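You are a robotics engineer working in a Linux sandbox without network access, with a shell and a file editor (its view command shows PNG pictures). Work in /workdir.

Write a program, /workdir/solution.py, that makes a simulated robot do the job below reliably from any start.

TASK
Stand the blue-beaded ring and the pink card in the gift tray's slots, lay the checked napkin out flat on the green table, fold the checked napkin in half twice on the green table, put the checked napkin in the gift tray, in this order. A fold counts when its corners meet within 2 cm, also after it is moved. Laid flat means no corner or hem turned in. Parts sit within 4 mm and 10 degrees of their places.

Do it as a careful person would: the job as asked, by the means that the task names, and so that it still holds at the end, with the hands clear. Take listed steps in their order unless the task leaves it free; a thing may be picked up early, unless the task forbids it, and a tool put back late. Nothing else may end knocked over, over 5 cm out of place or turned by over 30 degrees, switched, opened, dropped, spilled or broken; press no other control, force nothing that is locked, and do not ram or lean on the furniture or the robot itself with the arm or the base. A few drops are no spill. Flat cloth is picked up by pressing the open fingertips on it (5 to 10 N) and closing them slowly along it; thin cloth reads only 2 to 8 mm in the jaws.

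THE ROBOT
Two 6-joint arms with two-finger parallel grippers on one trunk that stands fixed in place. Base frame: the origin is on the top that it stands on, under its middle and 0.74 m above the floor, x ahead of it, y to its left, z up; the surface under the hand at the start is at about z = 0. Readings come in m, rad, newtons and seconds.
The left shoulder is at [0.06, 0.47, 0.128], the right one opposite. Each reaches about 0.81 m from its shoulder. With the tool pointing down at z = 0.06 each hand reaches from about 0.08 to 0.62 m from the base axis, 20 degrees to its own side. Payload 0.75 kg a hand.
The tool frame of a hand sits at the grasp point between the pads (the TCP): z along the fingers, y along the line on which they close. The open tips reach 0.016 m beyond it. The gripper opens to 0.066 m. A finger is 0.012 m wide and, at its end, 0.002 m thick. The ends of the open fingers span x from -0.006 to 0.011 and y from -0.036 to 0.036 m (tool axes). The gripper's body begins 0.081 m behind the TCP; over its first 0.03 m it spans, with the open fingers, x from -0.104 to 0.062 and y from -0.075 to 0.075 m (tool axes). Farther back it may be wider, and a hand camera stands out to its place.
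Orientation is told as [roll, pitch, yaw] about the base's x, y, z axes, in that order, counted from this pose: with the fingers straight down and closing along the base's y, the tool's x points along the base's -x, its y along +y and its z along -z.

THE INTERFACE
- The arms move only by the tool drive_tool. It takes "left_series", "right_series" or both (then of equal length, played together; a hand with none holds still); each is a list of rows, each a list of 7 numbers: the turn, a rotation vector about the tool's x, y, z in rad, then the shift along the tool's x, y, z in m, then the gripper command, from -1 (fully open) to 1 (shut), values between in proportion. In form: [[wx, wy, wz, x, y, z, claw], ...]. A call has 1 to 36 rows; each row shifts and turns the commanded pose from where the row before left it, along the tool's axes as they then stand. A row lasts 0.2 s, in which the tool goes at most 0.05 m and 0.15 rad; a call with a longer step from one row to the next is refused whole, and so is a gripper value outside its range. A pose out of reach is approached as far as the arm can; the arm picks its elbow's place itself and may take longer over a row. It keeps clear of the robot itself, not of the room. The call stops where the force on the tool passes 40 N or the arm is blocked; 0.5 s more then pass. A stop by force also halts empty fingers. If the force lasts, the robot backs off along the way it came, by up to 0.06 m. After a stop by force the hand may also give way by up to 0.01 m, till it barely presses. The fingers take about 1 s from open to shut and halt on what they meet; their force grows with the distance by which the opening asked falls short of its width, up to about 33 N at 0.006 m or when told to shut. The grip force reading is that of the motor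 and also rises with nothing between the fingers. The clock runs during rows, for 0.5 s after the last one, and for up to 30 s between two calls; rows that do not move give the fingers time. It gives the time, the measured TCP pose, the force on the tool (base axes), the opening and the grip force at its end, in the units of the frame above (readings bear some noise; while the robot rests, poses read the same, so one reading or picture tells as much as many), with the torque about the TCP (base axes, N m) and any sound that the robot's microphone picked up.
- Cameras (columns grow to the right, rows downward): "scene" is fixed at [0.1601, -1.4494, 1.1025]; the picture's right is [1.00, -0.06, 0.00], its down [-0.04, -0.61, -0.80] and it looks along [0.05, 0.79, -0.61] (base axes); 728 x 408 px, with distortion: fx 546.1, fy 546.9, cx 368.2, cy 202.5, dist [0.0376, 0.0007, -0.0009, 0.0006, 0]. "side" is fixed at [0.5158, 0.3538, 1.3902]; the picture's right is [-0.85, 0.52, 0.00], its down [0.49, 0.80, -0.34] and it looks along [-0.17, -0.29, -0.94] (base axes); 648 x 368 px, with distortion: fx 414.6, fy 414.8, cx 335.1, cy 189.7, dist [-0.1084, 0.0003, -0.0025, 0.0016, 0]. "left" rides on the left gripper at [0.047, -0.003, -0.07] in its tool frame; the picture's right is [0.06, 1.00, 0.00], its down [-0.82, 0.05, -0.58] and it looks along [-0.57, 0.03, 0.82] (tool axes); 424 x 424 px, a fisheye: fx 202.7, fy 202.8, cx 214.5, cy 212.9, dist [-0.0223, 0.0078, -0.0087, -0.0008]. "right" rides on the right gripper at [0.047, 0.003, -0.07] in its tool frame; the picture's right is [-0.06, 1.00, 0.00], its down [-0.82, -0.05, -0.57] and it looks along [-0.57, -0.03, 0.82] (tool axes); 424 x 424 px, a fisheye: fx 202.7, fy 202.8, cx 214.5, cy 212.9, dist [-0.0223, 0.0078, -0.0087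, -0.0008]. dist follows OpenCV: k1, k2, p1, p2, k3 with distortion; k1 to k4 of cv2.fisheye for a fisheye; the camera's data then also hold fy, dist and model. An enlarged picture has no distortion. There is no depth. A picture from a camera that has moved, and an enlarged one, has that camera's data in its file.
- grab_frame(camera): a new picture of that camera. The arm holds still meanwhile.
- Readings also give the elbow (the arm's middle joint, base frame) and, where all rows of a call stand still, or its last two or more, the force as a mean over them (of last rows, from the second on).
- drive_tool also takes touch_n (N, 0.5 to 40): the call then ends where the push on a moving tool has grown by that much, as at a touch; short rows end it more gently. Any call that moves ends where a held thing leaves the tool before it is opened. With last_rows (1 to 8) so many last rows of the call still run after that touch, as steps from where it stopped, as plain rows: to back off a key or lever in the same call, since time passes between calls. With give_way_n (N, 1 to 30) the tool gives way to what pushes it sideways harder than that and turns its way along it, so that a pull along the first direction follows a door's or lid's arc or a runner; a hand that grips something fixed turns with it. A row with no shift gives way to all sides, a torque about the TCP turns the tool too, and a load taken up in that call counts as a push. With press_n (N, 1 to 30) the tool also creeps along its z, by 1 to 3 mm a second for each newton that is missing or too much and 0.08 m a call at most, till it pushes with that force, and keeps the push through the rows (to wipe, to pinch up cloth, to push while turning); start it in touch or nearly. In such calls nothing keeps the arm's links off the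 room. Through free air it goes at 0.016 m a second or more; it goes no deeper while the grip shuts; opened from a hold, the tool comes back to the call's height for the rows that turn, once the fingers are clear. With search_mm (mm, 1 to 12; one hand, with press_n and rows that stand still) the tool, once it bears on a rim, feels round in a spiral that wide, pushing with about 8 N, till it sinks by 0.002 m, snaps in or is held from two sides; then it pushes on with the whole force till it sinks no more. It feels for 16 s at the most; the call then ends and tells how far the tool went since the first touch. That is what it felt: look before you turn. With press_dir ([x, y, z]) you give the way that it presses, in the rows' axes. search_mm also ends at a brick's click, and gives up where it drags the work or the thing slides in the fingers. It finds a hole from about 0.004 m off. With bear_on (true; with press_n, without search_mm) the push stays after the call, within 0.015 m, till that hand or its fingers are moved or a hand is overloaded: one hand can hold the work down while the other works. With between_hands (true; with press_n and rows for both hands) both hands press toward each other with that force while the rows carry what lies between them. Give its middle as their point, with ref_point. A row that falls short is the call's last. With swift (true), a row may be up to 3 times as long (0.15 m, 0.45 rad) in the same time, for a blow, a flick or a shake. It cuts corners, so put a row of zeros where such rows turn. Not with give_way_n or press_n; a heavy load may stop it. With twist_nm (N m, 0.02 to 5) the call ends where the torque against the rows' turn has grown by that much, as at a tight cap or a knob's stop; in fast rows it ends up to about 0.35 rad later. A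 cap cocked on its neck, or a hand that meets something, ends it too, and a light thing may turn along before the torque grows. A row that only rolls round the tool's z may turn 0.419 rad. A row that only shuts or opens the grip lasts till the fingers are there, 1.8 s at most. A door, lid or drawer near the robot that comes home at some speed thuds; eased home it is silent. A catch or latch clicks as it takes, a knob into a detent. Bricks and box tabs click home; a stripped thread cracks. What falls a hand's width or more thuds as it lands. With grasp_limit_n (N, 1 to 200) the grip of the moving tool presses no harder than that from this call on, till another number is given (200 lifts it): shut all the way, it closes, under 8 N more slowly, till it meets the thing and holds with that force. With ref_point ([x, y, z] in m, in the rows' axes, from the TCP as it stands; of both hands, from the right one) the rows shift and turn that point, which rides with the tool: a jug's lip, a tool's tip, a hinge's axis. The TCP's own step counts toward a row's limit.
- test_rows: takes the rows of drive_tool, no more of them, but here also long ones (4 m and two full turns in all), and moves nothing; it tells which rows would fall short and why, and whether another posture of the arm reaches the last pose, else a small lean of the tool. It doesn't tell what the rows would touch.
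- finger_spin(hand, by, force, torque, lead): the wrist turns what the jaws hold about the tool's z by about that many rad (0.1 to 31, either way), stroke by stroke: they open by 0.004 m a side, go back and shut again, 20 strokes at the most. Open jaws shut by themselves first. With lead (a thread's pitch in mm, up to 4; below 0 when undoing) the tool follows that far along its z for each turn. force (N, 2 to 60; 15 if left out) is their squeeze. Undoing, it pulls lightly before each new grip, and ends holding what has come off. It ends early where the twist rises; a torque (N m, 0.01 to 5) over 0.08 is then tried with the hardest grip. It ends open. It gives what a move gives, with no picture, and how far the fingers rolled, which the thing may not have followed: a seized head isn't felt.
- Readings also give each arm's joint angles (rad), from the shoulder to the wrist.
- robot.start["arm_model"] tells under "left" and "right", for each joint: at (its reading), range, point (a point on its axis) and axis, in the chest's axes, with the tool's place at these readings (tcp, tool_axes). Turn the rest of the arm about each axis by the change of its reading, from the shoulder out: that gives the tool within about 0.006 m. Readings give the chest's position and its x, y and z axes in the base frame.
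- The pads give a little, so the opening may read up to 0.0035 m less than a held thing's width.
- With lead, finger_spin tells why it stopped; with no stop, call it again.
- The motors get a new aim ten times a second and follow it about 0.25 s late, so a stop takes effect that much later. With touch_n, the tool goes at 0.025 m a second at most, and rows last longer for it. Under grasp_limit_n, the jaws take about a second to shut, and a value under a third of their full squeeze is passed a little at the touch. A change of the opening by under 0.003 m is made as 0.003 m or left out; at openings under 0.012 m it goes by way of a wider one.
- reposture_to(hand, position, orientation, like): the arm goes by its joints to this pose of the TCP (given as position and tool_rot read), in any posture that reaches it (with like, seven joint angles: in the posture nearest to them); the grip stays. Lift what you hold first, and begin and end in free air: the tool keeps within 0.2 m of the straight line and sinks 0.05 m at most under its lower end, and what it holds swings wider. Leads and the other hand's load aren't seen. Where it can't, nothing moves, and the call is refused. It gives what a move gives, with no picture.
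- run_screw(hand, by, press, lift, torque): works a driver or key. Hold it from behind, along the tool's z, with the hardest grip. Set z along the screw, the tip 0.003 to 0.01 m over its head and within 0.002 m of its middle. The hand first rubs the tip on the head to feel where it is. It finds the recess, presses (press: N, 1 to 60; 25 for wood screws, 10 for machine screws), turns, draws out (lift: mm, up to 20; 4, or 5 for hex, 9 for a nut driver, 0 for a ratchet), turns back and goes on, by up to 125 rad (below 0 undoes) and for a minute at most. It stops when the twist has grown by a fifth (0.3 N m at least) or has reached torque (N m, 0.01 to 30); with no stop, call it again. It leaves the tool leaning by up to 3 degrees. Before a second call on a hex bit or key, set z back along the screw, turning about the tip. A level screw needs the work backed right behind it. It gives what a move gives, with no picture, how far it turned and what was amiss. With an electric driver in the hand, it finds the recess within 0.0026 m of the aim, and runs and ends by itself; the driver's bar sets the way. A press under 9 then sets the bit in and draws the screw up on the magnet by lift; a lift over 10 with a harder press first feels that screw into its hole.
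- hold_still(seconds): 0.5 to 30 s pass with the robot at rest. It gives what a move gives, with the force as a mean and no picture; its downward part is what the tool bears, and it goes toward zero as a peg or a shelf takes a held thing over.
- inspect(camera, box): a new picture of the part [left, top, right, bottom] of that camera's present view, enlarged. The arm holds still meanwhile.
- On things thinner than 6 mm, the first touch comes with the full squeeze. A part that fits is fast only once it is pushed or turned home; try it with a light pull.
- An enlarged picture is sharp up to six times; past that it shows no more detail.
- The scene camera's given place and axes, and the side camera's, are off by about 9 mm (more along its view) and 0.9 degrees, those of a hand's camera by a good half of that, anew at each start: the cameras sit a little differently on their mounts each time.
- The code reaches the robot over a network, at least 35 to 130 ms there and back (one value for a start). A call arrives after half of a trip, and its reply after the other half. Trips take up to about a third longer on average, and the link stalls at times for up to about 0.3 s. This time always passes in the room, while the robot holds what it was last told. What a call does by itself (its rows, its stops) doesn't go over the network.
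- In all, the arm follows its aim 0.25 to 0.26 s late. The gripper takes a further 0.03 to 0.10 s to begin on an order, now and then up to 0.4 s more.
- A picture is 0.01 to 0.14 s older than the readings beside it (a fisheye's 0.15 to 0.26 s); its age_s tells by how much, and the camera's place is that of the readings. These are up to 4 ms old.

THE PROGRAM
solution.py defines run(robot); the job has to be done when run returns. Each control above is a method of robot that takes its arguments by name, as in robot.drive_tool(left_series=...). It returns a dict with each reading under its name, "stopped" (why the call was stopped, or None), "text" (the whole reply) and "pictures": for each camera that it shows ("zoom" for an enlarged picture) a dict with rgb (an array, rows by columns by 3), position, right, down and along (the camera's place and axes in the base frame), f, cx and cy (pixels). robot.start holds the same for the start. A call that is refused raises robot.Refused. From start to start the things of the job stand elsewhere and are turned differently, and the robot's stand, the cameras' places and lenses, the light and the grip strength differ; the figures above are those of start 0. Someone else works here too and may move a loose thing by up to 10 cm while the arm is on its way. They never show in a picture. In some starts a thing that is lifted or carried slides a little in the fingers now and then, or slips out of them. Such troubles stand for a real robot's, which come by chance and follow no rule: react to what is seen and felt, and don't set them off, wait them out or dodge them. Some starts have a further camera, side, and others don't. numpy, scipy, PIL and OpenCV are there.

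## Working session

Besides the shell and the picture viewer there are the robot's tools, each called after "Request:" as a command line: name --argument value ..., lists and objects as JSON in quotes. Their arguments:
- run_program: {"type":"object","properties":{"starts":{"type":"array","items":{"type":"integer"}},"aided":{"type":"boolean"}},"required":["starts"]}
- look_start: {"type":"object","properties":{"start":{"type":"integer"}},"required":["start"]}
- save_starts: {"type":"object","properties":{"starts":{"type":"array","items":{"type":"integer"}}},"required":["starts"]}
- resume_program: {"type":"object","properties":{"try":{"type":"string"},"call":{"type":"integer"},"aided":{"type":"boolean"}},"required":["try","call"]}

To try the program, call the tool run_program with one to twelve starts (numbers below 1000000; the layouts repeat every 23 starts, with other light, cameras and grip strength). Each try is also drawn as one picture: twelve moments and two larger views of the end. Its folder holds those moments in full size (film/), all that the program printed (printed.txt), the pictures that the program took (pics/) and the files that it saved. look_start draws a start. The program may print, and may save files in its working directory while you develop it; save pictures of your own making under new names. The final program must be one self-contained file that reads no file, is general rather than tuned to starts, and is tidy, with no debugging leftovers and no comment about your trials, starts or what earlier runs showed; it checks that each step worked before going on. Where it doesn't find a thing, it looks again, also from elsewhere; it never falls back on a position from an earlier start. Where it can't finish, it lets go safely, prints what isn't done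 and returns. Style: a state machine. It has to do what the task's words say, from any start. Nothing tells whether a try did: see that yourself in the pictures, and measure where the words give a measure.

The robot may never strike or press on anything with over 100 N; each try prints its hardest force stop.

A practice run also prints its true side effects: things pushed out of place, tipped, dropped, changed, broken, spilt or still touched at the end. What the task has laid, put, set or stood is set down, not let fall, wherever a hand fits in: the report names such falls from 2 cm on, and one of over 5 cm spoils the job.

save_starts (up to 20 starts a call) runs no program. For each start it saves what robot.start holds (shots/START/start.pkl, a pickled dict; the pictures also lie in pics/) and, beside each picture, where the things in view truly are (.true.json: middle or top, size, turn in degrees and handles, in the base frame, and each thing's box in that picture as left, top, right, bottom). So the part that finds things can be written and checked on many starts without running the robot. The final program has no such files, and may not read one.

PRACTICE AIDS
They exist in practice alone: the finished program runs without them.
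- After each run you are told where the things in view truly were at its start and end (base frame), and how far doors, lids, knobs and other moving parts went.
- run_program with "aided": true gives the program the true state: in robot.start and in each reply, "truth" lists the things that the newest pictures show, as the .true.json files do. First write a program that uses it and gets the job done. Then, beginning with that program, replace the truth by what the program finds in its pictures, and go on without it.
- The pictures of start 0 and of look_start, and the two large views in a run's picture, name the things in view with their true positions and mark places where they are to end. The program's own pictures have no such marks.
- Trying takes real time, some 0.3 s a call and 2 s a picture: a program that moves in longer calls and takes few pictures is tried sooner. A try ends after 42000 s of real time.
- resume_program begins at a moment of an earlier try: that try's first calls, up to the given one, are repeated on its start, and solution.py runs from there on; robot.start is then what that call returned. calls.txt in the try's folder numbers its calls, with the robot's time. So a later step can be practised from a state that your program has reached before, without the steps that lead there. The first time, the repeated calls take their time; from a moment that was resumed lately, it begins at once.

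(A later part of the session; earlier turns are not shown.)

```bash
cd /workdir; cat src/i_job.py
```

```text
from h_parts import *

# ---------------------------------------------------------------------------- the job

BENCH_SIDE = np.array([0.19, 0.26, 0.0])        # round here the things are looked for first

# A state may be entered so often; after a trouble in it the job goes on in the fallback state.
State = namedtuple("State", "visits fallback")
STATES = {"survey": State(3, "survey"),
          "ring": State(14, "ring"),
          "card": State(10, "card"),
          "stand_back": State(5, "stand_back"),
          "clear_table": State(4, "clear_table"),
          "inspect_napkin": State(70, "inspect_napkin"),
          "flatten": State(45, "inspect_napkin"),
          "first_fold": State(10, "inspect_napkin"),
          "second_fold": State(8, "inspect_napkin"),
          "stow_napkin": State(6, "inspect_napkin"),
          "block_back": State(5, "block_back")}
STEPS = ["stand the ring in its slot", "stand the card in its slot", "lay the napkin out flat",
         "fold the napkin twice", "put the napkin in the tray"]


class Job:
    """The job as a state machine. Each state is a method that does a step and returns the next state."""

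    def __init__(self, robot):
        self.body = Body(robot)
        self.room, self.left, self.right = self.body.room, self.body.left, self.body.right
        self.visits = Counter()
        self.done = 0               # of the STEPS
        self.unsure = set()         # things to look for anew before they are handled
        self.tray = None            # its x, y and yaw
        self.napkin = BENCH         # where it was last seen or laid
        self.top = None             # its last view
        self.folds = 0              # begun since it last lay flat
        self.used = []              # places of the last pinches

    def run(self, state="survey"):
        while state and self.visits[state] < STATES[state].visits:
            self.visits[state] += 1
            LOG('state', state)
            try:
                state = getattr(self, state)()
            except (Trouble, self.body.robot.Refused) as trouble:
                print(f"{state}: {trouble}")
                LOG('trouble', trouble)
                self.recover(trouble)
                state = STATES[state].fallback
        self.finish()

    # ------------------------------------------------------------------------ states

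    def survey(self):
        """Calibrate the arms and their cameras on the table and the tray, and find the things."""
        body, room = self.body, self.room
        for arm in body.arms:
            body.synchronise(arm)
        pictures = survey(body, 0.02 * (self.visits["survey"] - 1))
        tray = guess_tray(pictures)
        if tray is None:
            raise Trouble("the tray is not in view")
        table, tray, miss = calibrate(body.arms, pictures, tray)
        LOG('calibrated', table, tray, miss)
        if miss > 0.6:
            raise Trouble("the pictures don't agree")
        room.table = table
        self.note_tray(tray)
        body.greens = {arm: np.median([p.green for p in pictures if p.arm is arm], axis=0) for arm in body.arms}
        pictures = [picture for picture in pictures if picture.arm is self.left]
        for name in ("ring", "full stand", "block"):
            frame = spot(room, name, pictures, BENCH_SIDE, 0.5)
            if frame is None:
                find(body, name, BENCH_SIDE)
            else:
                note_place(room, name, frame)
        room.boxes.pop("napkin", None)
        heap = TopView(pictures, room, 0.02)
        centre, size, degrees = cv2.minAreaRect(heap.outline[:, :2].astype(np.float32))
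        self.napkin = heap.middle
        room.boxes["napkin"] = Box(at_height(centre, 0), np.radians(degrees), size, 0.08)
        return "ring"

    def ring(self):
        """One move of the ring: onto its foot, to the right hand, or into its slot."""
        body, slot = self.body, self.slot("ring")
        frame, places = self.locate("ring"), hand_over_places(self.room, "ring")
        if has_fallen(frame):
            arms = sorted(body.arms, key=lambda arm: norm(frame.p - arm.shoulder))
            if not any(bring(body, arm, "fallen ring", places) for arm in arms):
                raise Trouble("the fallen ring is out of reach")
            return "ring"
        slot = None if self.is_far(frame) else slot_in(body, self.right, "ring", slot)
        if slot is None:
            if not any(bring(body, self.left, name, places) for name in ("ring", "cornered ring")):
                raise Trouble("the ring is out of reach")
            return "ring"
        seen = measure(body, self.right, "ring", shifted(slot, SLOT_FLOOR * Z), LOOSE)
        if seen is None:
            raise Trouble("the ring is not in its slot")
        note_place(self.room, "ring", seen)
        if not is_seated(seen, slot):
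            return "ring"
        self.done = 1
        return "card"

    def card(self):
        """One move of the card: in its stand to the right hand, or from there into its slot."""
        body, slot = self.body, self.slot("card")
        far = self.right.cargo is None and self.is_far(self.locate("card"))
        slot = None if far else slot_in(body, self.right, "card", slot)
        if slot is None:
            if not bring(body, self.left, "full stand", hand_over_places(self.room, "stand")):
                nudge_stand(body, self.left)
            return "card"
        seen = card_in_slot(body, self.right, slot)
        if seen is None or not is_seated(seen, slot):
            raise Trouble("the card is not in its slot")
        self.done = 2
        return "stand_back"

    def stand_back(self):
        return "clear_table" if self.put_back("stand") else "stand_back"

    def clear_table(self):
        """Move the ring's block aside if the napkin would sweep over it."""
        self.unsure.add("block")
        frame = self.locate("block")
        if box_distance(WORK, rectangle(frame.p, bearing(frame.R[:, 0]), BLOCK.size, 0.0)).min() < 0.005:
            if not any(bring(self.body, arm, "block", places_aside(self.room, frame)) for arm in self.body.arms):
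                raise Trouble("the block is out of reach")
            return "clear_table"
        del self.room.boxes["napkin"]
        return "inspect_napkin"

    def inspect_napkin(self):
        """See how the napkin lies, and go on from there."""
        top = self.top = see_napkin(self.body, self.napkin)
        self.napkin, folds = top.middle, folds_of(top)
        LOG('napkin', top, folds)
        if self.folds == 2 and lies_in(top, self.room.boxes["bed"]):
            self.done = 5
            return "block_back"
        if folds is None or folds > self.folds or box_distance(WORK, top.outline).max() > 0.1:
            self.done = 2
            return "flatten"
        self.done = 3 + folds // 2
        return ("first_fold", "second_fold", "stow_napkin")[folds]

    def flatten(self):
        """Spread the napkin by the likeliest hem; if none shows, trail it out by a corner."""
        body, top, used = self.body, self.top, self.used
        self.folds = 0
        hems = [hem._replace(merit=hem.merit - 0.3 * sum(staleness(grip.p, used) for grip in hem.grips))
                for hem in (top.hems() if top.area > 0.036 else [])]
        for hem in sorted(hems, key=lambda hem: -hem.merit)[:6]:
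            lay = hem.merit > 0.55 and plan_spread(body, hem.grips, top.middle)
            if lay:
                LOG('hem', hem)
                self.used = used[-4:] + [grip.p for grip in hem.grips]
                self.used, self.napkin = spread(body, lay), BENCH
                return "inspect_napkin"
        poses, path = plan_trail(body, top, used)
        LOG('trail', poses)
        self.used = used[-4:] + [pose.p for pose in poses.values()]
        pinch(body, poses)
        self.napkin = BENCH
        body.follow(path, step=0.033, free=False, skip=["bed"])
        release(body, list(poses))
        self.used = []
        return "inspect_napkin"

    def first_fold(self):
        return self.fold_once(fold_grips(self.top.quad()[0], X, 0.013), [0.24 * X, 0.27 * X], X, 0.27, 0.03)

    def second_fold(self):
        corners = self.top.quad()[0]
        along = max(np.diff(corners[:3], axis=0), key=norm)
        edges = np.array([[0.305, -0.02, 0.0], [0.28, -0.005, 0.0], [0.33, -0.005, 0.0]])
        return self.fold_once(fold_grips(corners, along, 0.018), edges, Y, 0.22, 0.012)

    def stow_napkin(self):
        self.note_tray(find_tray(self.body, self.tray))
        bed = self.room.boxes["bed"]
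        stow(self.body, self.top.quad()[0], bed)
        self.napkin = bed.centre
        return "inspect_napkin"

    def block_back(self):
        return None if self.put_back("block") else "block_back"

    # ------------------------------------------------------------------------ helpers of the states

    def note_tray(self, tray):
        self.tray = tray
        self.room.boxes.update({name: in_tray(tray, box) for name, box in TRAY_PARTS.items()})

    def slot(self, name):
        if "tray" in self.unsure:
            self.note_tray(find_tray(self.body, self.tray))
            self.unsure.remove("tray")
        return frame_of(in_tray(self.tray, SLOTTED[name]))

    def locate(self, name):
        """A thing's frame; after a trouble it is looked for anew."""
        place = ITEMS[name].place
        if place in self.unsure:
            find(self.body, name, self.room.frames[place].p)
            self.unsure.remove(place)
        return self.room.frames[place]

    def is_far(self, frame):
        """Whether a thing is better brought nearer than taken by the right hand where it stands."""
        return norm((frame.p - self.right.shoulder)[:2]) > 0.6

    def is_home(self, name):
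        home = self.room.homes.get(name)
        off = home and compose(inverse(home), self.room.frames[name])
        return home is None or (norm(off.p) < 0.043 and off.R[0, 0] > 0.94)

    def put_back(self, name):
        """Stand a block where it was first grasped, or as near as a hand gets; tells whether it is seen there."""
        if not self.is_home(name):
            self.locate(name)
            goals = places_near(self.room.homes[name])
            arm = next((arm for arm in self.body.arms if bring(self.body, arm, name, goals)), None)
            seen = arm and measure(self.body, arm, name, self.room.frames[name])
            if not seen:
                raise Trouble(f"the {name} is not back in its place")
            note_place(self.room, name, seen)
        return self.is_home(name)

    def fold_once(self, grips, edges, back, run, stroke):
        lay = plan_fold(self.body, grips, self.top.middle, edges, back, run)
        if lay is None:
            self.folds = -1
            raise NoWay("the napkin can't be folded where it lies")
        self.folds = folds_of(self.top) + 1
        fold(self.body, lay, stroke)
        self.napkin = lay.edge + 0.07 * back
        return "inspect_napkin"

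    def attempt(self, action, *arguments):
        """Do something that may fail without further harm; tells whether it worked."""
        try:
            action(*arguments)
            return True
        except (Trouble, self.body.robot.Refused) as trouble:
            LOG('trouble', trouble)
            print(f"while letting go: {trouble}")
            return False

    def recover(self, trouble, keep_card=True):
        """Set down what the hands hold, and raise them. A card is kept, as it can't be picked off the table."""
        body = self.body
        self.unsure |= {"ring", "stand", "block"} | ({"tray"} if "slot" in str(trouble) else set())
        for arm in body.arms:
            if not isinstance(trouble, (Stopped, NoWay)):
                arm.push = np.zeros(3)
            if arm.cargo and (isinstance(trouble, Lost) or arm.gap < arm.cargo.grasp.width - 0.006):
                name, arm.cargo, frame = arm.cargo.name, None, compose(arm.pose, arm.cargo.held)
                if name != "card":
                    note_place(self.room, name, level(frame, 0.0))
            if arm.cargo and not (keep_card and arm.cargo.name == "card"):
                self.attempt(carry, body, arm, hand_over_places(self.room, arm.cargo.name))
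                self.attempt(put_down, body, arm)
        holders = [arm for arm in body.arms if holds_cloth(arm)]
        for arm in body.arms:
            if arm.cargo is None and arm not in holders and arm.pose.p[2] < 0.1:
                self.attempt(body.grip, {arm: max(arm.width, DEEP_BITE)})
                self.attempt(withdraw, body, [arm])
        if holders:
            self.napkin = at_height(holders[0].pose.p, 0)
            self.attempt(lower_cloth, body, holders)
            self.attempt(release, body, holders)

    def finish(self):
        """Let go, put back what was moved aside, clear the hands and tell what is not done."""
        if self.done < len(STEPS):
            self.recover(Trouble("giving up"), keep_card=False)
            for name in ("stand", "block") if self.done > 1 else ():
                self.attempt(self.put_back, name)
        self.attempt(self.body.travel, {arm: arm.parked for arm in self.body.arms})
        left = STEPS[self.done:] + [f"put the {name} back" for name in ("stand", "block") if not self.is_home(name)]
        print("Not done: " + "; ".join(left) + "." if left else "All done.")


def run(robot):
    Job(robot).run()
```

```bash
cd /workdir; cat src/h_parts.py
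```

```text
from g_cloth import *

# ---------------------------------------------------------------------------- handling the rigid things

FOOT = 0.078                    # length of the ring's and the card's lower edge
SLOT_LIP, SLOT_FLOOR = 0.025, 0.013

# A hand's pose in a thing's frame, with the opening beforehand and the width that is held.
Grasp = namedtuple("Grasp", "awkward pose opening width")
# A thing's place in the room, its shape, its height with all on it, its edges, how it may lie, and its grasps.
Item = namedtuple("Item", "place shape top edges spread grasps")
# A thing in a hand: its name, its frame in the hand's, balls round it, and the grasp.
Cargo = namedtuple("Cargo", "name held balls grasp")


def grasps_across(height, depths, opening, width, offsets=(0.0,), askews=(0.0,)):
    """Grasps that close across a thing's length at a height, with the fingertips so much deeper; handiest first."""
    grasps = []
    for lean, depth, offset, askew, turn in itertools.product(np.arange(-12, 13) * 0.075, depths, offsets, askews, (0, np.pi)):
        R = attitude(turn + askew, lean)
        if offset * R[0, 2] < 0.015:
            awkward = 4 * lean ** 2 + 0.5 * lean + 4 * abs(askew) + 40 * abs(offset) + 80 * (depths[0] - depth)
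            grasps.append(Grasp(awkward, Pose(offset * X + height * Z + depth * R[:, 2], R), opening, width))
    return sorted(grasps, key=lambda grasp: grasp.awkward)


def grasps_of_posts():
    """Grasps of the two large beads of either post, from aslant, that pass under the medallion."""
    grasps = []
    for rank, (outward, lean) in enumerate(np.radians([(45, 50), (40, 46), (40, 56), (55, 53)])):
        for side, face, turn in itertools.product((1, -1), (1, -1), (0, np.pi)):
            toward = -face * (np.pi / 2 + side * outward)
            R = attitude(toward + turn, lean, toward)
            grasps.append(Grasp(0.3 * rank + 0.1 * turn, Pose([side * 0.035, 0, 0.042] + 0.005 * R[:, 2], R), 0.028, 0.018))
    return sorted(grasps, key=lambda grasp: grasp.awkward)


def fallen_ring_edges(picture, camera):
    return bead_edges(picture, camera) + ring_edges(picture, camera)[:int(camera[2] > RING.top + 0.02)]


STAND_GRASPS = grasps_across(0.017, [0.008], 0.044, 0.031, offsets=(0.0, 0.03, -0.03))
ITEMS = {"ring": Item("ring", RING, RING.top, ring_edges, STANDING,
                      grasps_across(0.0625, [0.026, 0.012], OPEN, 0.058, askews=(0, 0.25, -0.25, 0.45, -0.45))),
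         "fallen ring": Item("ring", RING._replace(size=(0.088, 0.08)), 0.06, fallen_ring_edges, LOOSE, grasps_of_posts()),
         "cornered ring": Item("ring", RING, RING.top, ring_edges, STANDING, grasps_of_posts()),
         "card": Item("stand", STAND, CARD_TOP, wood_edges(STAND), STANDING,
                      grasps_across(0.05, [0.018, 0.006], 0.02, 0.001, offsets=(0.0, 0.025, -0.025))),
         "full stand": Item("stand", STAND, CARD_TOP, wood_edges(STAND), STANDING, STAND_GRASPS),
         "stand": Item("stand", STAND, STAND.top, wood_edges(STAND), STANDING, STAND_GRASPS),
         "block": Item("block", BLOCK, BLOCK.top, wood_edges(BLOCK), STANDING,
                       grasps_across(0.018, [0.008], 0.052, 0.037, offsets=(0.0, 0.03, -0.03)))}


def look_at(body, arm, target, toward, distance=0.17):
    """A list with a picture of the table round a point, the fingers leaning about toward a bearing; or an empty one."""
    poses, costs = [], []
    for lean, way, turn in itertools.product((0.1, 0.4, 0.7), np.arange(0, 6, np.pi / 4), (0, 1.2, -1.2)):
        R = attitude(bearing(target - arm.shoulder) + turn, lean, way)
        poses.append(Pose(at_height(target, 0.04) - R @ [arm.mount.p[0], 0, distance], R))
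        costs.append(3 * norm(lean * heading(way) - 0.35 * heading(toward)))
    for choice in body.ranked(arm, poses, costs)[:4]:
        try:
            body.travel(body.alone(arm, choice.q), widths={arm: OPEN})
            return [body.look(arm)]
        except NoWay:
            continue
    return []


def find_tray(body, tray):
    """The tray's x, y and yaw, from looks at where it was and round there."""
    pictures = []
    for shift, toward in ((0 * X, 0.0), (0 * X, 2.5), (0.08 * Y, -1.5), (-0.08 * Y, 1.0), (0.08 * X, 0.5)):
        pictures += look_at(body, body.right, at_height(tray, 0) + shift, toward, 0.24)
        for guess in (tray, guess_tray(pictures)) if len(pictures) > 1 else ():
            seen, agreeing = (None, 0) if guess is None else fit_tray(pictures, guess)
            LOG('tray', seen, agreeing)
            if agreeing > 0.4:
                return seen
    raise Trouble("the tray is nowhere to be seen")


def spot(room, name, pictures, centre, side):
    """A thing's frame in a square round a point, as these pictures show it; or None."""
    if name == "fallen ring":
        return spot_fallen_ring(pictures, room)
    search, item = Search(pictures, room, centre, side), ITEMS[name]
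    if name == "ring":
        box = search.ring()
    elif name in ("card", "full stand"):
        box = search.stand()
    else:
        box = search.empty(item.shape, [box for key, box in room.boxes.items() if key in {"stand", "block"} - {item.place}])
    return box and frame_of(box)


def has_fallen(frame):
    return frame.R[2, 2] < 0.9


def note_place(room, name, frame):
    item = ITEMS["fallen ring" if name.endswith("ring") and has_fallen(frame) else name.replace("fallen ", "")]
    middle = frame.p + frame.R[:, 2] * item.shape.top / 2
    room.frames[item.place] = frame
    room.boxes[item.place] = Box(at_height(middle, 0), bearing(frame.R[:, 0]), item.shape.size, item.top + max(frame.p[2], 0))


def nearest_arm(body, point):
    return min(body.arms, key=lambda arm: norm(point - arm.shoulder))


def confirm(body, name, frame):
    """A thing's frame as a look from close by shows it, or None if it isn't about there."""
    arm = nearest_arm(body, frame.p)
    if not look_at(body, arm, frame.p, bearing(frame.p - arm.shoulder), 0.14):
        return frame
    seen = measure(body, arm, name, frame, (0.01, 0.01, 0.008, 0.05, 0.08, 0.1) if name.endswith("ring") else None)
    if seen is None or has_fallen(seen) or box_distance(body.room.boxes["slots"], at_height(seen.p, 0)) < 0:
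        return seen
    return level(seen, 0.0)


def find(body, name, near):
    """Find a thing by looking round a point in widening circles."""
    room, pictures = body.room, []
    places = [near + radius * heading(angle) for radius, angles in ((0, (0, 0)), (0.12, (0, 2, 4)), (0.3, range(6)))
              for angle in angles]
    for k, place in enumerate(place for place in places if room.on_table(place) > 0.03):
        arm = nearest_arm(body, place)
        pictures += look_at(body, arm, place, bearing(place - arm.shoulder) + 1.5 * (-1) ** k)
        for kind in [name] + ["fallen ring"] * (name == "ring") if len(pictures) > 1 else ():
            frame = spot(room, kind, pictures, near, 0.4 if k < 4 else 0.8)
            frame = frame and confirm(body, kind, frame)
            if frame and name != "ring" and ITEMS[name].place in room.frames:
                frame = max(both_ways(frame), key=lambda way: way.R[:, 0] @ room.frames[ITEMS[name].place].R[:, 0])
            if frame:
                return note_place(room, name, frame)
    raise Trouble(f"the {name} is nowhere to be seen")


def level(frame, z):
    return Pose(at_height(frame.p, z), rot(bearing(frame.R[:, 0]) * Z))


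def both_ways(frame, lift=0.0):
    return [compose(frame, Pose(lift * Z, rot(turn * Z))) for turn in (0, np.pi)]


def best_fit(picture, frame, edges, spread, slides=False):
    """Like refine; for a thing that may have slid in the fingers, also from where it may have slid to."""
    best = refine(picture, frame, edges, spread)
    for x, z in itertools.product((0, 0.012, -0.012), (-0.006, -0.02)) if slides else ():
        if best[1] < 0.7:
            best = max(best, refine(picture, shifted(frame, frame.R @ [x, 0, z]), edges, spread), key=lambda fit: fit[1])
    return best


def measure(body, arm, name, frame, spread=None):
    """A thing's frame as a close look shows it, or None if it isn't about there."""
    item = ITEMS[name]
    picture = body.zoom(arm, frame.p + frame.R[:, 2] * (item.top - 0.02 if name == "fallen ring" else item.shape.top - 0.01), 0.065)
    seen, agreeing = best_fit(picture, frame, item.edges, spread or item.spread, slides=arm.cargo is not None)
    LOG('fit', picture, name, seen, agreeing, frame)
    return seen if agreeing > 0.42 else None


def cargo_of(name, grasp, frame_in_hand):
    """A thing in the hand. The card is given by its stand's frame, and lies flat between the pads."""
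    held = frame_in_hand
    if name == "card":
        up, across = unit(held.R[:, 2] * [1, 0, 1]), np.sign(held.R[1, 1]) * Y
        held = Pose(held.p * [1, 0, 1] + CARD_FOOT * up, np.array([np.cross(across, up), across, up]).T)
    ring = name.endswith("ring")
    length, radius, foot = (0.092, 0.011, 0) if ring else (FOOT + 0.004, 0.008, 0) if name == "card" else (0.108, 0.018, -0.004)
    top = RING.top if ring else ITEMS[name].top
    balls = np.array([[x, 0, z, radius] for x in np.linspace(radius - length / 2, length / 2 - radius, 5)
                      for z in np.linspace(foot + radius, max(top - radius, foot + radius), 4)] + [[0, 0, 0.062, 0.03]] * ring)
    return Cargo(name, held, np.c_[held.p + balls[:, :3] @ held.R.T, balls[:, 3]], grasp)


def clear_of(name, frame, pose):
    """How far a hand has to draw back from a grasp till its fingertips are above the thing."""
    return (ITEMS[name].top + max(frame.p[2], 0) + 0.002 - pose.p[2]) / -pose.R[2, 2]


def plan_carry(body, arm, start, goals, skip=()):
    """Joint angles that carry the cargo from a posture to one of these frames, as low as the way allows.

    Frames near the first one are preferred."""
    name, origin = arm.cargo.name, arm.pose_at(start)
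    loose = [*skip, "napkin", "bed", "slots", ITEMS[name].place]
    ends = body.ranked(arm, [compose(goal, inverse(arm.cargo.held)) for goal in goals],
                       [100 * norm(goal.p - goals[0].p) for goal in goals], ["napkin", ITEMS[name].place])
    skip = [*skip] if name == "card" else [*skip, ITEMS[name].place]
    for rise, aside, (_, end, _) in itertools.product((0.016, 0.04, 0.065, 0.1), (0, 0.06, -0.06, 0.13, -0.13), ends[:5]):
        z = max(origin.p[2] + rise, end.p[2])
        first, last = Pose(at_height(origin.p, z), origin.R), Pose(at_height(end.p, z), end.R)
        middle = shifted(blend(first, last, 0.5), aside * np.cross(Z, unit(last.p - first.p)))
        try:
            up = body.plan({arm: [first]}, {arm: start}, 0.008, loose)[arm]
            if body.clearance({arm: up[-1]}, skip=skip) < 0.004:
                continue
            over = body.plan({arm: [middle, last]}, {arm: up[-1]}, 0.025, skip)[arm]
            if min(body.clearance({arm: q}, skip=skip) for q in over) > 0.004:
                return up + over + body.plan({arm: [end]}, {arm: over[-1]}, 0.008, loose)[arm]
        except NoWay:
            continue
    raise NoWay(f"no free way to carry the {name}")


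def choose_grasp(body, arm, name, goals):
    """The handiest grasp by which a hand can take a thing, and carry it to one of its goals if it has any; or None."""
    item, frame, width = ITEMS[name], body.room.frames[ITEMS[name].place], arm.width
    skip, choices = [item.place, "napkin", "bed"], []
    try:
        for grasp in item.grasps:
            pose, arm.width = compose(frame, grasp.pose), grasp.opening
            if sum(choice.cost < grasp.awkward for choice in choices) > 3 or pose.R[2, 2] > -0.55:
                continue
            here = [body.ranked(arm, [backed(pose, by)], skip=skip) for by in (0, clear_of(name, frame, pose) + 0.025)]
            there = all(here) and body.ranked(arm, [compose(goal, grasp.pose) for goal in goals or [frame]],
                                              [100 * norm(goal.p - goals[0].p) for goal in goals] or None, skip)
            if there:
                choices.append(Choice(grasp.awkward + here[0][0].cost + there[0].cost, grasp, here[0][0].q))
        for _, grasp, q in sorted(choices, key=lambda choice: choice.cost)[:5]:
            arm.width, arm.cargo = grasp.width, cargo_of(name, grasp, inverse(grasp.pose))
            try:
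                if not goals or plan_carry(body, arm, q, goals, ["arms"]):
                    return grasp
            except NoWay:
                continue
        return None
    finally:
        arm.width, arm.cargo = width, None


def take(body, arm, name, grasp):
    """Close in on a thing, measuring it on the way, and grasp it."""
    item, room = ITEMS[name], body.room
    frame, skip = room.frames[item.place], [item.place, "napkin", "bed"]
    clear = clear_of(name, frame, compose(frame, grasp.pose))
    above = arm.solve(backed(compose(frame, grasp.pose), clear + 0.025))
    body.travel(body.alone(arm, above), widths={arm: grasp.opening})
    for stops, step in (([clear + 0.012, clear], 0.006), ([0.0], 0.008)):
        frame = measure(body, arm, name, frame)
        if frame is None:
            raise Trouble(f"the {name} is not where it was")
        note_place(room, name, frame)
        body.follow({arm: [backed(compose(frame, grasp.pose), by) for by in stops]}, step=step, rest=1, skip=skip)
    LOG('at', arm, compose(inverse(compose(frame, grasp.pose)), arm.pose))
    body.grip({arm: max(grasp.width - 0.016, 0.0)})
    LOG('gripped', arm)
    frame = -0.009 < arm.gap - grasp.width < 0.002 and measure(body, arm, name, frame, LOOSE if item.place == "ring" else None)
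    if not frame:
        body.grip({arm: grasp.opening})
        body.move({arm: backed(arm.aim, clear + 0.025)}, step=0.015, skip=skip)
        raise Trouble(f"the grasp of the {name} missed")
    note_place(room, "stand" if name == "card" else name, frame)
    room.homes.setdefault(item.place, level(frame, 0.0))
    arm.cargo = cargo_of(name, grasp._replace(width=arm.gap), compose(inverse(arm.pose), frame))


def check_cargo(body, arm):
    """Measure anew how the cargo sits in the hand."""
    name, held, _, grasp = arm.cargo
    seen = measure(body, arm, name, compose(arm.pose, held), LOOSE)
    if seen is None:
        raise Trouble(f"the {name} is not in the hand as it was grasped")
    arm.cargo = cargo_of(name, grasp, compose(inverse(arm.pose), seen))


def carry(body, arm, goals):
    plan = plan_carry(body, arm, arm.goal, goals)
    if arm.cargo.name != "card":
        body.room.boxes.pop(ITEMS[arm.cargo.name].place, None)
    body.run({arm: plan}, rest=1)


def let_go(body, arm):
    """Open the jaws, draw back and note where the cargo stands; returns its frame.

    The ring tips over easily, so the open jaws are first centred over its foot."""
    name, held, _, grasp = arm.cargo
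    frame, skip = compose(arm.pose, held), [ITEMS[name].place, "napkin", "bed", "slots"]
    arm.cargo = None
    if name != "card":
        note_place(body.room, name, frame)
    body.grip({arm: grasp.opening}, pace=0.004)
    arm.push = np.zeros(3)
    seen = name == "ring" and measure(body, arm, name, frame, LOOSE)
    if seen:
        frame, across = seen, arm.pose.R[:, 1]
        off = (seen.p + RIM[0, 2] * Z - arm.pose.p) @ across
        LOG('centre', off)
        body.settle({arm: shifted(arm.pose, off * across)}, 0.0012, 2, skip)
    body.move({arm: backed(arm.aim, clear_of(name.replace("fallen ", ""), frame, arm.aim) + 0.025)},
              step=0.008, rest=1, skip=skip)
    return frame


def put_down(body, arm):
    """Stand the cargo on the table right below."""
    name, held = arm.cargo.name, arm.cargo.held
    frame = compose(arm.aim, held)
    body.follow({arm: [compose(level(frame, z), inverse(held)) for z in (0.008, 0.002)]},
                step=0.004, free=False, skip=["napkin"])
    body.bear_down([arm], 3)
    LOG('down', arm, compose(arm.pose, held))
    note_place(body.room, name, level(let_go(body, arm), 0.0))


def bring(body, arm, name, goals):
    """Move a thing to one of its goals; tells whether this hand can."""
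    if arm.cargo is None:
        grasp = choose_grasp(body, arm, name, goals)
        if grasp is None:
            return False
        take(body, arm, name, grasp)
    carry(body, arm, goals)
    check_cargo(body, arm)
    put_down(body, arm)
    return True


def nudge_path(body, arm, frame, push, inward):
    """Poses of the shut fingers, in the stand's frame, that push its end on one side of the middle; or None."""
    along, skip, starts, costs = np.sign(push) * X, ["stand", "napkin"], [], []
    for off, yaw, lean, aside in itertools.product((0.005, 0.0), (np.pi / 2, -np.pi / 2), (0.45, 0.6, 0.75), (0.7, 1.0, 1.6)):
        R = attitude(yaw, lean, bearing(along + aside * inward))
        leading = 0.005 * np.sign(R[:, 0] @ along) * R[:, 0]
        starts.append(compose(frame, Pose(0.012 * Z - (STAND.size[0] / 2 + 0.016) * along + off * inward - leading, R)))
        costs.append(-1000 * off)
    for _, start, q in body.ranked(arm, starts, costs, skip):
        last = shifted(start, push * frame.R[:, 0])
        path = [backed(start, 0.09), start, shifted(last, 0.012 * frame.R @ along), last, backed(last, 0.09)]
        try:
            rows = body.plan({arm: path}, {arm: q}, 0.02, skip + ["arms"])[arm]
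        except NoWay:
            continue
        if all(arm.margin(row) > 0.04 and body.room.clearance(arm.balls(row), skip=skip) > 0.003 for row in rows):
            return [compose(inverse(frame), pose) for pose in path]
    return None


def plan_nudge(body, arm):
    """The lengthwise push, veering from the arm's base, after which the stand is surest to be within a grasp."""
    room, frame, width, options = body.room, body.room.frames["stand"], arm.width, []
    inward = np.sign((arm.shoulder - frame.p) @ frame.R[:, 1]) * Y
    for push in (0.05, -0.05, 0.07, -0.07, 0.09, -0.09, 0.03, -0.03):
        outcomes = [compose(frame, Pose(0.9 * push * X - 0.01 * veer * abs(push) * inward, rot(-veer * push * inward[1] * Z)))
                    for veer in (0.0, 2.0, 4.0)]
        arm.width, graspable = 0.0, 0
        path = nudge_path(body, arm, frame, push, inward)
        for outcome in outcomes if path else ():
            note_place(room, "full stand", outcome)
            corners = rectangle(outcome.p, bearing(outcome.R[:, 0]), STAND.size, 0.0)
            if room.distance(corners, ["stand", "napkin"]).min() > 0.005:
                graspable += choose_grasp(body, arm, "full stand", []) is not None
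        options.append((graspable - 5 * abs(push), push, path))
        if graspable == 3:
            break
    arm.width = width
    note_place(room, "full stand", frame)
    merit, push, path = max(options, key=lambda option: option[0])
    if merit < 0:
        raise Trouble("the card is out of reach")
    return push, path


def nudge_stand(body, arm):
    """Push the stand out from beside an arm's base."""
    room = body.room
    note_place(room, "full stand", confirm(body, "full stand", room.frames["stand"]) or room.frames["stand"])
    push, path = plan_nudge(body, arm)
    body.travel(body.alone(arm, arm.solve(compose(room.frames["stand"], path[0]))), widths={arm: 0.0})
    frame = measure(body, arm, "full stand", room.frames["stand"])
    if frame is None:
        raise Trouble("the stand is not where it was")
    frame = level(frame, 0.0)
    room.homes.setdefault("stand", frame)
    body.follow({arm: [compose(frame, pose) for pose in path]}, step=0.008, free=False, skip=["stand", "napkin"])
    note_place(room, "full stand", shifted(frame, push * frame.R[:, 0]))
    find(body, "full stand", room.frames["stand"].p)


def places_near(frame):
    """Frames just above the table, at this one and then a little off it."""
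    shifts = [0 * X] + [radius * heading(angle) for radius in (0.012, 0.024, 0.034) for angle in np.arange(8) * np.pi / 4]
    return [shifted(frame, shift + 0.012 * Z) for shift in shifts]


def hand_over_places(room, name):
    """Frames just above free table between the hands."""
    places = [np.array([x, y, 0.0]) for x in (0.26, 0.21, 0.31, 0.36) for y in (-0.01, -0.06)]
    place = max(places, key=lambda p: min(room.distance(p, [ITEMS[name].place]), 0.12) - 0.1 * norm(p - places[0]))
    return [Pose(place + 0.012 * Z, rot(yaw * Z)) for yaw in np.arange(0, 6.2, np.pi / 4)]


def places_aside(room, frame):
    """Frames just above free table, near a block's and clear of the work with the napkin."""
    points = grid((0.3, 0.3), (0.6, 0.5), 0.0)[::10, ::10].reshape(-1, 3)
    goals = []
    for turn in (0, np.pi / 4, -np.pi / 4, np.pi / 2):
        yaw = bearing(frame.R[:, 0]) + turn
        corners = points[:, None] + rectangle((0, 0), yaw, BLOCK.size, 0.0)
        corners = np.concatenate([corners, (corners + np.roll(corners, 1, 1)) / 2], 1)
        room_left = np.minimum(box_distance(WORK, corners) + 0.015, room.distance(corners, ["block"])).min(1)
        cost = norm(points - frame.p) + 10 * np.maximum(0.035 - room_left, 0) + 0.03 * abs(turn)
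        goals += [(cost[i], Pose(points[i] + 0.012 * Z, rot(yaw * Z))) for i in np.argsort(cost)[:3]]
    return [goal for _, goal in sorted(goals, key=lambda goal: goal[0])]


# ---------------------------------------------------------------------------- the tray's slots


def insert(body, arm, slot):
    """Sweep one end of the cargo down into the slot and against the slot's end, right it and lower it.

    Tells whether it came to rest on the slot's floor; if not, it is lifted out again."""
    held = max(both_ways(arm.cargo.held), key=lambda way: (arm.pose.R @ way.R[:, 0]) @ slot.R[:, 0])

    def pose(along, z, tilt):
        corner = Pose(np.array([FOOT / 2 + along, 0, z]), rot(tilt * Y))
        return compose(compose(compose(slot, corner), Pose(-FOOT / 2 * X, np.eye(3))), inverse(held))

    def state(tag):  # dev
        LOG('slot', arm, tag, compose(inverse(slot), compose(compose(arm.pose, held), Pose(FOOT / 2 * X, np.eye(3)))))

    skip, tilt, dip = ["slots", "bed", ITEMS[arm.cargo.name].place], 0.12, SLOT_LIP - 0.005
    body.follow({arm: [pose(-0.03, 0.042, tilt), pose(-0.026, 0.034, tilt)]}, step=0.005, rest=1, skip=skip)
    body.settle({arm: pose(-0.023, 0.033, tilt)}, tries=2, skip=skip)
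    state('hover')  # dev
    body.follow({arm: [pose(-0.007, SLOT_LIP - 0.002, tilt), pose(0.0025, dip, tilt)]}, step=0.002, free=False, skip=skip)
    state('slid')  # dev
    body.follow({arm: [pose(0.0025, dip, t) for t in np.linspace(tilt, 0, 7)[1:]] + [pose(0.0025, dip - 0.003, 0.0)]},
                step=0.002, free=False, skip=skip)
    body.move({arm: pose(0.0, SLOT_FLOOR + 0.001, 0.0)}, step=0.002, free=False, skip=skip)
    body.bear_down([arm], 2)
    state('home')  # dev
    if compose(arm.pose, held).p[2] < (SLOT_FLOOR + SLOT_LIP) / 2:
        return True
    arm.push = np.zeros(3)
    body.move({arm: pose(0.0, 0.046, 0.0)}, step=0.005, rest=1, skip=skip)
    return False


def measure_slot(body, arm, name, slot):
    """The slot's frame as the hand that holds its part sees it."""
    beside = at_height(slot.p - compose(arm.pose, arm.cargo.held).p, 0)
    picture = body.zoom(arm, slot.p + 0.03 * Z + beside, 0.05)
    seen, agreeing = refine(picture, slot, slot_edges(name), (0.005, 0.005, 0.001, 1e-4, 1e-4, 0.02), arm.load)
    LOG('fit', picture, 'slot', seen, agreeing, slot)
    if agreeing < 0.25:
        raise Trouble(f"the {name}'s slot is not where it was")
    return Pose(at_height(seen.p, 0), seen.R) if agreeing > 0.45 else slot


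def slot_in(body, arm, name, slot):
    """Stand a part in its slot. Returns the slot's frame as seen, or None if this hand can't take the part."""
    if arm.cargo is None:
        grasp = choose_grasp(body, arm, name, both_ways(slot, 0.046))
        if grasp is None:
            return None
        take(body, arm, name, grasp)
    short = -0.03 * np.sign(arm.cargo.held.R[0, 0]) * X * (name == "ring")
    carry(body, arm, [compose(frame, Pose(short, np.eye(3))) for frame in both_ways(slot, 0.046)])
    if name == "ring":
        check_cargo(body, arm)
    slot = measure_slot(body, arm, name, slot)
    if not insert(body, arm, slot):
        raise Trouble(f"the {name} did not go home in its slot")
    let_go(body, arm)
    if name == "card":
        body.room.boxes["card"] = Box(slot.p, bearing(slot.R[:, 0]), (FOOT, 0.01), SLOT_FLOOR + CARD_SIZE[1])
    return slot


def is_seated(frame, slot):
    middle = compose(inverse(slot), compose(frame, Pose(0.034 * Z, np.eye(3))))
    off = np.abs(middle.p - (SLOT_FLOOR + 0.034) * Z)
    return (off < [0.0035, 0.005, 0.0055]).all() and min(abs(middle.R[0, 0]), middle.R[2, 2]) > 0.99


def card_in_slot(body, arm, slot):
    """The card's frame as seen from over the napkin's bed, or None if it isn't about in its slot."""
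    across = np.cross(slot.R[:, 0], Z)
    choices = body.ranked(arm, [Pose(slot.p - 0.07 * across + 0.11 * Z, attitude(bearing(across), lean)) for lean in (0, 0.2, 0.4)])
    body.travel(body.alone(arm, choices[0].q), widths={arm: OPEN})
    picture = body.zoom(arm, slot.p + 0.05 * Z, 0.07)
    seen, agreeing = refine(picture, shifted(slot, SLOT_FLOOR * Z), card_edges, (0.005, 0.002, 0.005, 0.05, 0.08, 0.03))
    LOG('fit', picture, 'card', seen, agreeing, shifted(slot, SLOT_FLOOR * Z))
    return seen if agreeing > 0.45 else None
```

```bash
cd /workdir; cat src/f_things.py
```

```text
from e_body import *

# ---------------------------------------------------------------------------- finding the rigid things

RING = Box(np.zeros(3), 0.0, (0.088, 0.058), 0.076)
BLOCK = Box(np.zeros(3), 0.0, (0.099, 0.037), 0.030)        # the wooden one that belongs to the ring
STAND = Box(np.zeros(3), 0.0, (0.099, 0.031), 0.026)
MEDALLION = np.array([0.0251, 0.0269, 0.0641])              # half axes and height of its white face
KNOB = np.array([0.035, 0.0, 0.0694])                        # middle of a gold ball, beside the medallion
KNOB_RADIUS = 0.0066
CARD_SIZE = (0.078, 0.060)
CARD_FOOT, CARD_TOP = 0.008, 0.068                          # heights of its edges in the stand
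STANDING = (0.01, 0.01, 0.002, 1e-4, 1e-4, 0.1)             # spread of shift and turn: of a thing on the table,
LOOSE = (0.005, 0.005, 0.005, 0.05, 0.08, 0.1)              # and of one that may be tilted
CELL = 0.002                                                # of maps that show the table from above


def in_sight(picture, points):
    """Which points lie in a picture and are hidden neither by its hand's fingers nor by its body."""
    hand, camera = picture.arm.pose_at(picture.q), picture.view_from_tool().p
    rays = unit((points - hand.p) @ hand.R - camera)
    free = picture.shows(picture.view().project(points)) & (rays[..., 2] > 0.35)
    for mirror in (np.array([1, 1, 1]), np.array([1, -1, 1])):
        front, outer, back, inner = ((np.array(p) + Y * picture.width / 2) * mirror - camera for p in (
            [0.005, 0.001, 0.001], [0.018, 0.02, -0.041], [-0.005, 0.0, 0.0], [-0.02, 0.003, -0.046]))
        sides = unit([np.cross(outer, front), np.cross(front, back), np.cross(back, inner)]) * mirror[1]
        free &= (rays @ sides.T).max(-1) > 0.025
    return free


def sight_weight(picture, points):
    """How well a picture shows each point of a level grid."""
    view = picture.view()
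    free = in_sight(picture, points) & (sample(picture.light, view.project(points)) > 0.25)
    distance = norm(points - view.p)
    return np.minimum(ndimage.distance_transform_edt(free) / 10, 1) ** 2 * (view.p[2] / distance) ** 4 / distance ** 2


def grid(centre, size, level):
    cells = np.moveaxis(np.indices((*(np.array(size) / CELL).astype(int), 1)), 0, -1)[:, :, 0]
    return at_height(np.asarray(centre[:2]) - np.asarray(size) / 2, level) + CELL * cells


def is_wood(picture):
    return (picture.red > 0.22) & (picture.red < 0.5) & (picture.blue < 0.0) & (picture.blue > -0.42)


def is_card(picture):
    return (picture.red > 0.26) & (picture.blue > 0.03) & (picture.light > 0.2)


def is_gold(picture):
    return (picture.red > 0.2) & (picture.blue < -0.5) & (picture.light > 0.2)


def is_blue(picture):
    return (picture.red < 0.1) & (picture.blue > 0.45) & (picture.light > 0.3)


def is_white(picture):
    return (np.abs(picture.red - 0.2) < 0.12) & (np.abs(picture.blue - 0.19) < 0.14) & (picture.light > 0.3)


def is_glaze(picture):
    return (picture.red < 0.2) & (picture.blue > 0.4) & (picture.light > 0.06)


# The ring's beads: x, y, z and radius, and the colour of each.
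BEADS = np.array([[sign * x, 0, z, radius] for sign in (1, -1) for x, z, radius in (
    (0.035, 0.0694, 0.0066), (0.035, 0.0507, 0.0092), (0.035, 0.0342, 0.0083), (0.035, 0.0154, 0.0041),
    (0.0345, 0.008, 0.0041), (0.028, 0.004, 0.0041), (0.02, 0.004, 0.0041), (0.012, 0.004, 0.0041),
    (0.004, 0.004, 0.0041))])
BEAD_COLOURS = ([is_gold, is_white, is_glaze] + [is_white] * 6) * 2
RIM = np.array([[0.0265 * np.cos(a), 0.0283 * np.sin(a), 0.0625] for a in np.arange(16) * np.pi / 8])


def fallen_ring_near(pictures, near):
    """The frame of the ring that lies near a point, and the share of its colours that are seen in place."""
    rng = np.random.default_rng(0)
    points = np.r_[BEADS[:, :3], RIM[::2]] - 0.045 * Z
    colours = BEAD_COLOURS + [is_gold] * 8
    weights = np.r_[BEADS[:, 3] ** 2, [1.5e-5] * 8]
    turns = Rotation.from_euler("yxz", rng.uniform([-0.3, 0.6, 0], [0.3, 1.8, 2 * np.pi], (20000, 3)))
    places = at_height(near, 0.03) + rng.uniform(-1, 1, (20000, 3)) * [0.04, 0.04, 0.015]
    for spread in (0.008, 0.006, 0.004, 0.003, 0.002, 0.001):
        there = places[:, None] + points @ turns.as_matrix().transpose(0, 2, 1)
        score = 0
        for picture in pictures:
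            view = picture.view()
            pixels = view.project(there)
            blur = 0.7 * view.focal[0] * max(spread, 0.002) / norm(near - view.p)
            for test in (is_gold, is_white, is_glaze):
                these = [colour is test for colour in colours]
                image = cv2.GaussianBlur(test(picture).astype(np.float32), (0, 0), blur)
                score = score + sample(image, pixels[:, these]) @ weights[these] / weights.sum() / len(pictures)
        order = np.argsort(-score)
        R = turns[order[0]].as_matrix()
        best = Pose(places[order[0]] - 0.045 * R[:, 2], R), score[order[0]]
        kept = np.repeat(order[:50], 60)
        places = places[kept] + rng.normal(0, 0.6 * spread, (3000, 3))
        turns = Rotation.from_rotvec(rng.normal(0, 18 * spread, (3000, 3))) * turns[kept]
    return best


def spot_fallen_ring(pictures, room):
    """The fallen ring's frame, from where the newest pictures show gold; or None."""
    places = []
    for picture in pictures[-2:]:
        for blob in blobs(ndimage.binary_dilation(is_gold(picture), iterations=6), 200):
            place = picture.view().on_level(pixels_of(blob).mean(0), 0.04)
            if room.on_table(place) > 0.02 and all(norm(place - other) > 0.03 for other in places):
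                places.append(place)
    for place in places[:4]:
        showing = sorted((picture for picture in pictures if in_sight(picture, place)),
                         key=lambda picture: norm(picture.view().p - place))[:3]
        if len(showing) > 1:
            frame, score = fallen_ring_near(showing, place)
            LOG('any ring', frame, score)
            if score > 0.35:
                return frame
    return None


def bead_edges(picture, camera):
    """Like ring_edges, the beads' silhouettes where no other part of the ring is before or behind them."""
    parts = np.r_[BEADS, np.c_[RIM * [0.72, 0.72, 1], [0.009] * 16], [[x, 0, 0.061, 0.008] for x in (0.035, -0.035)]]
    pale = ndimage.gaussian_filter(picture.red + 0.5 * picture.blue, 1.0)
    tints = {is_white: pale / 0.17, is_glaze: picture.blue / 0.45, is_gold: picture.blue / -0.8}
    edges = []
    for k, (bead, colour) in enumerate(zip(BEADS, BEAD_COLOURS)):
        across = unit(np.cross(bead[:3] - camera, X))
        ball = round_outline(bead[:3], bead[3] * unit(np.cross(across, bead[:3] - camera)), bead[3] * across, 16)
        others = np.delete(parts, k, 0)
        apart = norm(np.cross(unit(ball.points - camera)[:, None], others[:, :3] - camera)) - others[:, 3]
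        tint = np.clip(tints[colour], 0, 1)
        edges.append((Outline(*(part[apart.min(1) > 0.001] for part in ball)), -0.5 * tint, tint > 0.5, tint < 0.5))
    return edges


class Search:
    """Looks for shapes of known colours in a square of the table, as several pictures show it from above."""

    YAWS = np.arange(0, np.pi, np.pi / 36)

    def __init__(self, pictures, room, centre, side):
        self.pictures, self.points = pictures, grid(centre, (side, side), 0.0)
        self.free = room.on_table(self.points) > 0.015

    def share(self, test, level):
        """For each cell at a level, the share of the views in which it passes a colour test."""
        points = self.points + level * Z
        weights = [sight_weight(picture, points) for picture in self.pictures]
        passed = [sample(test(picture) * 1.0, picture.view().project(points)) for picture in self.pictures]
        return (np.sum(np.multiply(weights, passed), 0) / (np.sum(weights, 0) + 0.1)).astype(np.float32)

    def mean(self, share, size, offset=0.0):
        """For each yaw and cell, the mean of a share in a rectangle so far along the yaw."""
        local = grid((0, 0), (61.01 * CELL,) * 2, 0.0) + [CELL / 2, CELL / 2, 0]
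        kernels = [(np.abs((local @ rot(yaw * Z))[..., :2] - [offset, 0]) <= np.array(size) / 2).all(-1) for yaw in self.YAWS]
        return np.array([cv2.filter2D(share, -1, kernel / kernel.sum()) for kernel in kernels])

    def best(self, score, shape, least):
        k, i, j = np.unravel_index(np.argmax(score * self.free), score.shape)
        return shape._replace(centre=self.points[i, j], yaw=self.YAWS[k]) if score[k, i, j] > least else None

    def ring(self):
        gold, blue = self.share(is_gold, KNOB[2]), self.share(is_blue, MEDALLION[2])
        knobs = np.minimum(*(self.mean(gold, (0.009, 0.009), sign * KNOB[0]) for sign in (1, -1)))
        return self.best(np.minimum(knobs, 1.5 * self.mean(blue, (0.026, 0.04))), RING, 0.35)

    def wooden(self, shape, test=is_wood):
        wood = self.share(test, shape.top - 0.004)
        return 2 * self.mean(wood, shape.size) - 1.2 * self.mean(wood, np.add(shape.size, 0.016))

    def stand(self):
        """The stand with the card in it."""
        card = self.mean(self.share(is_card, CARD_TOP - 0.015), (0.07, 0.004))
        wood = self.wooden(STAND, lambda picture: is_wood(picture) | is_card(picture))
        return self.best(np.minimum(wood, 3 * card) + 0.3 * card, STAND, 0.7)

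    def empty(self, shape, others):
        """A wooden block that is none of the others."""
        score = self.wooden(shape)
        for other in others:
            score[:, box_distance(other, self.points) < 0.018] = 0
        return self.best(score, shape, 0.5)


def frame_of(box):
    return Pose(box.centre, rot(box.yaw * Z))


def placed(outline, frame):
    return Outline(frame.p + outline.points @ frame.R.T, outline.along @ frame.R.T, outline.outward @ frame.R.T)


def round_outline(centre, first, second, count, arc=2 * np.pi):
    """An arc of an ellipse with these half axes, with its middle at the first."""
    angle = (np.arange(count)[:, None] + 0.5) / count * arc - arc / 2
    outward = np.cos(angle) * first + np.sin(angle) * second
    return Outline(centre + outward, unit(np.cos(angle) * second - np.sin(angle) * first), unit(outward))


def ring_edges(picture, camera):
    """Outlines in the ring's own frame, each with an image that rises across it and tests of both sides."""
    gold = is_gold(picture)
    face = round_outline(MEDALLION[2] * Z, MEDALLION[0] * X, MEDALLION[1] * Y, 60)
    edges = [(face, np.clip(-picture.blue, -0.15, 0.3), (np.abs(picture.blue - 0.1) < 0.2) & (picture.red > 0.08), None)]
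    for knob in (KNOB, KNOB * [-1, 1, 1]):
        across = unit(np.cross(knob - camera, X))
        ball = round_outline(knob, KNOB_RADIUS * unit(np.cross(across, knob - camera)), KNOB_RADIUS * across, 28)
        edges.append((ball, np.maximum(picture.blue, -0.8), gold, ~gold))
    return edges


def box_edges(box, image, inside, outside, feet):
    """Like ring_edges, the silhouette of a box; without feet, only its upper edges."""
    def edges(picture, camera):
        corners, outlines = rectangle((0, 0), 0.0, box.size, box.top), []
        for k in range(4):
            outward = heading((k - 1) * np.pi / 2)
            drop = box.top * Z * ((camera - corners[k]) @ outward > 0.002)
            if feet or not drop.any():
                line = straight_outline(corners[k] - drop, corners[(k + 1) % 4] - drop, outward, 24 - 6 * (k % 2), 0.04)
                outlines.append(Outline(*(part[np.abs(line.points[:, 1]) > 0.006] for part in line)))
        return [(joined(outlines), image(picture), inside(picture), outside(picture))]
    return edges


def wood_edges(box):
    return box_edges(box, lambda picture: -picture.red, is_wood, lambda picture: picture.red < 0.1, True)


def card_edges(picture, camera):
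    """Like ring_edges, the card's sides and top; its frame lies in the middle of its lower edge."""
    half, top = CARD_SIZE[0] / 2 * X, CARD_SIZE[1] * Z
    outline = joined([straight_outline(top - half, top + half, Z, 24, 0.04)]
                     + [straight_outline(top + side * half, 0.4 * top + side * half, side * X, 10) for side in (1, -1)])
    card = is_card(picture) & ~is_pink(picture)
    return [(outline, -cv2.GaussianBlur(card.astype(np.float32), (0, 0), 1.5), card, ~card)]


def unhidden(picture, points, balls):
    """Which points a picture shows past the hand and past some balls, told in the hand's frame."""
    hand, camera = picture.arm.pose_at(picture.q), picture.view_from_tool().p
    local = (points - hand.p) @ hand.R
    between = (local[:, 2] < -0.008) & (np.abs(local[:, 1]) < picture.width / 2 + 0.004)
    past = norm(np.cross(unit(local - camera)[:, None], balls[:, :3] - camera)) > balls[:, 3]
    return (between | in_sight(picture, points)) & past.all(1)


def refine(picture, frame, edges_of, spread=STANDING, balls=Arm.NO_BALLS):
    """Fit a thing's frame to its edges in a picture, given the spread of its shift and turn.

    Returns the frame and the share of the edges in sight that agree with it."""
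    view, spread = picture.view(), np.array(spread)
    pixel = norm(frame.p - view.p) / view.focal[0]

    def moved(x):
        return compose(frame, Pose(x[:3], rot(x[3:])))

    def misses(x):
        p, R = moved(x)
        return edge_misses(view, p + points @ R.T, edges) * pixel

    x = np.zeros(6)
    for reach in (0.009, 0.006, 0.003, 0.0015):
        parts, count = [], 0
        for outline, image, inside, outside in edges_of(picture, compose(inverse(moved(x)), Pose(view.p, view.R)).p):
            found = find_edges(view, placed(outline, moved(x)), image, round(reach / pixel))
            clear = unhidden(picture, placed(outline, moved(x)).points, balls)
            count += clear.sum()
            clear &= (found.step > 0.08) & picture.shows(found.pixels)
            for test, sign in ((inside, -1), (outside, 1)):
                if test is not None:
                    clear &= sample(test * 1.0, found.pixels + sign * 5 * found.normals) > 0.5
            parts.append([part[clear] for part in (outline.points, *found)])
        points, *edges = map(np.concatenate, zip(*parts))
        edges = Edges(*edges)
        x = least_squares(lambda x: np.r_[tempered(misses(x), reach / 5) / 0.0004, x / spread], x, x_scale=spread).x
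    refine.last = edges, misses(x)  # dev
    return moved(x), (np.abs(misses(x)) < 0.0007).sum() / max(count, 15)


# In the tray's frame: its parts, and its slotted blocks, each with its x toward the other.
TRAY_PARTS = {"bed": Box(-0.025 * X, 0.0, (0.24, 0.24), 0.005),
              "slots": Box(0.1225 * X, 0.0, (0.055, 0.25), 0.031),
              "near rim": Box(-0.1475 * X, 0.0, (0.005, 0.25), 0.031),
              "left rim": Box(0.1225 * Y, 0.0, (0.3, 0.005), 0.031),
              "right rim": Box(-0.1225 * Y, 0.0, (0.3, 0.005), 0.031)}
SLOTTED = {"ring": Box(0.1223 * X + 0.06 * Y, -np.pi / 2, (0.099, 0.037), 0.0305),
           "card": Box(0.1223 * X - 0.06 * Y, np.pi / 2, (0.099, 0.031), 0.0305)}


def slot_edges(name):
    def tint(picture):
        red, green, blue = np.moveaxis(picture.rgb, -1, 0)
        return 3 * (blue - red) if name == "ring" else red - 1.2 * green

    return box_edges(SLOTTED[name], lambda picture: -tint(picture), is_navy if name == "ring" else is_pink,
                     lambda picture: picture.light > 0, False)


def in_tray(tray, box):
    """A box that is told in the tray's frame, in the base frame."""
    return box._replace(centre=at_height(tray, 0) + rot(tray[2] * Z) @ box.centre, yaw=box.yaw + tray[2])
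```

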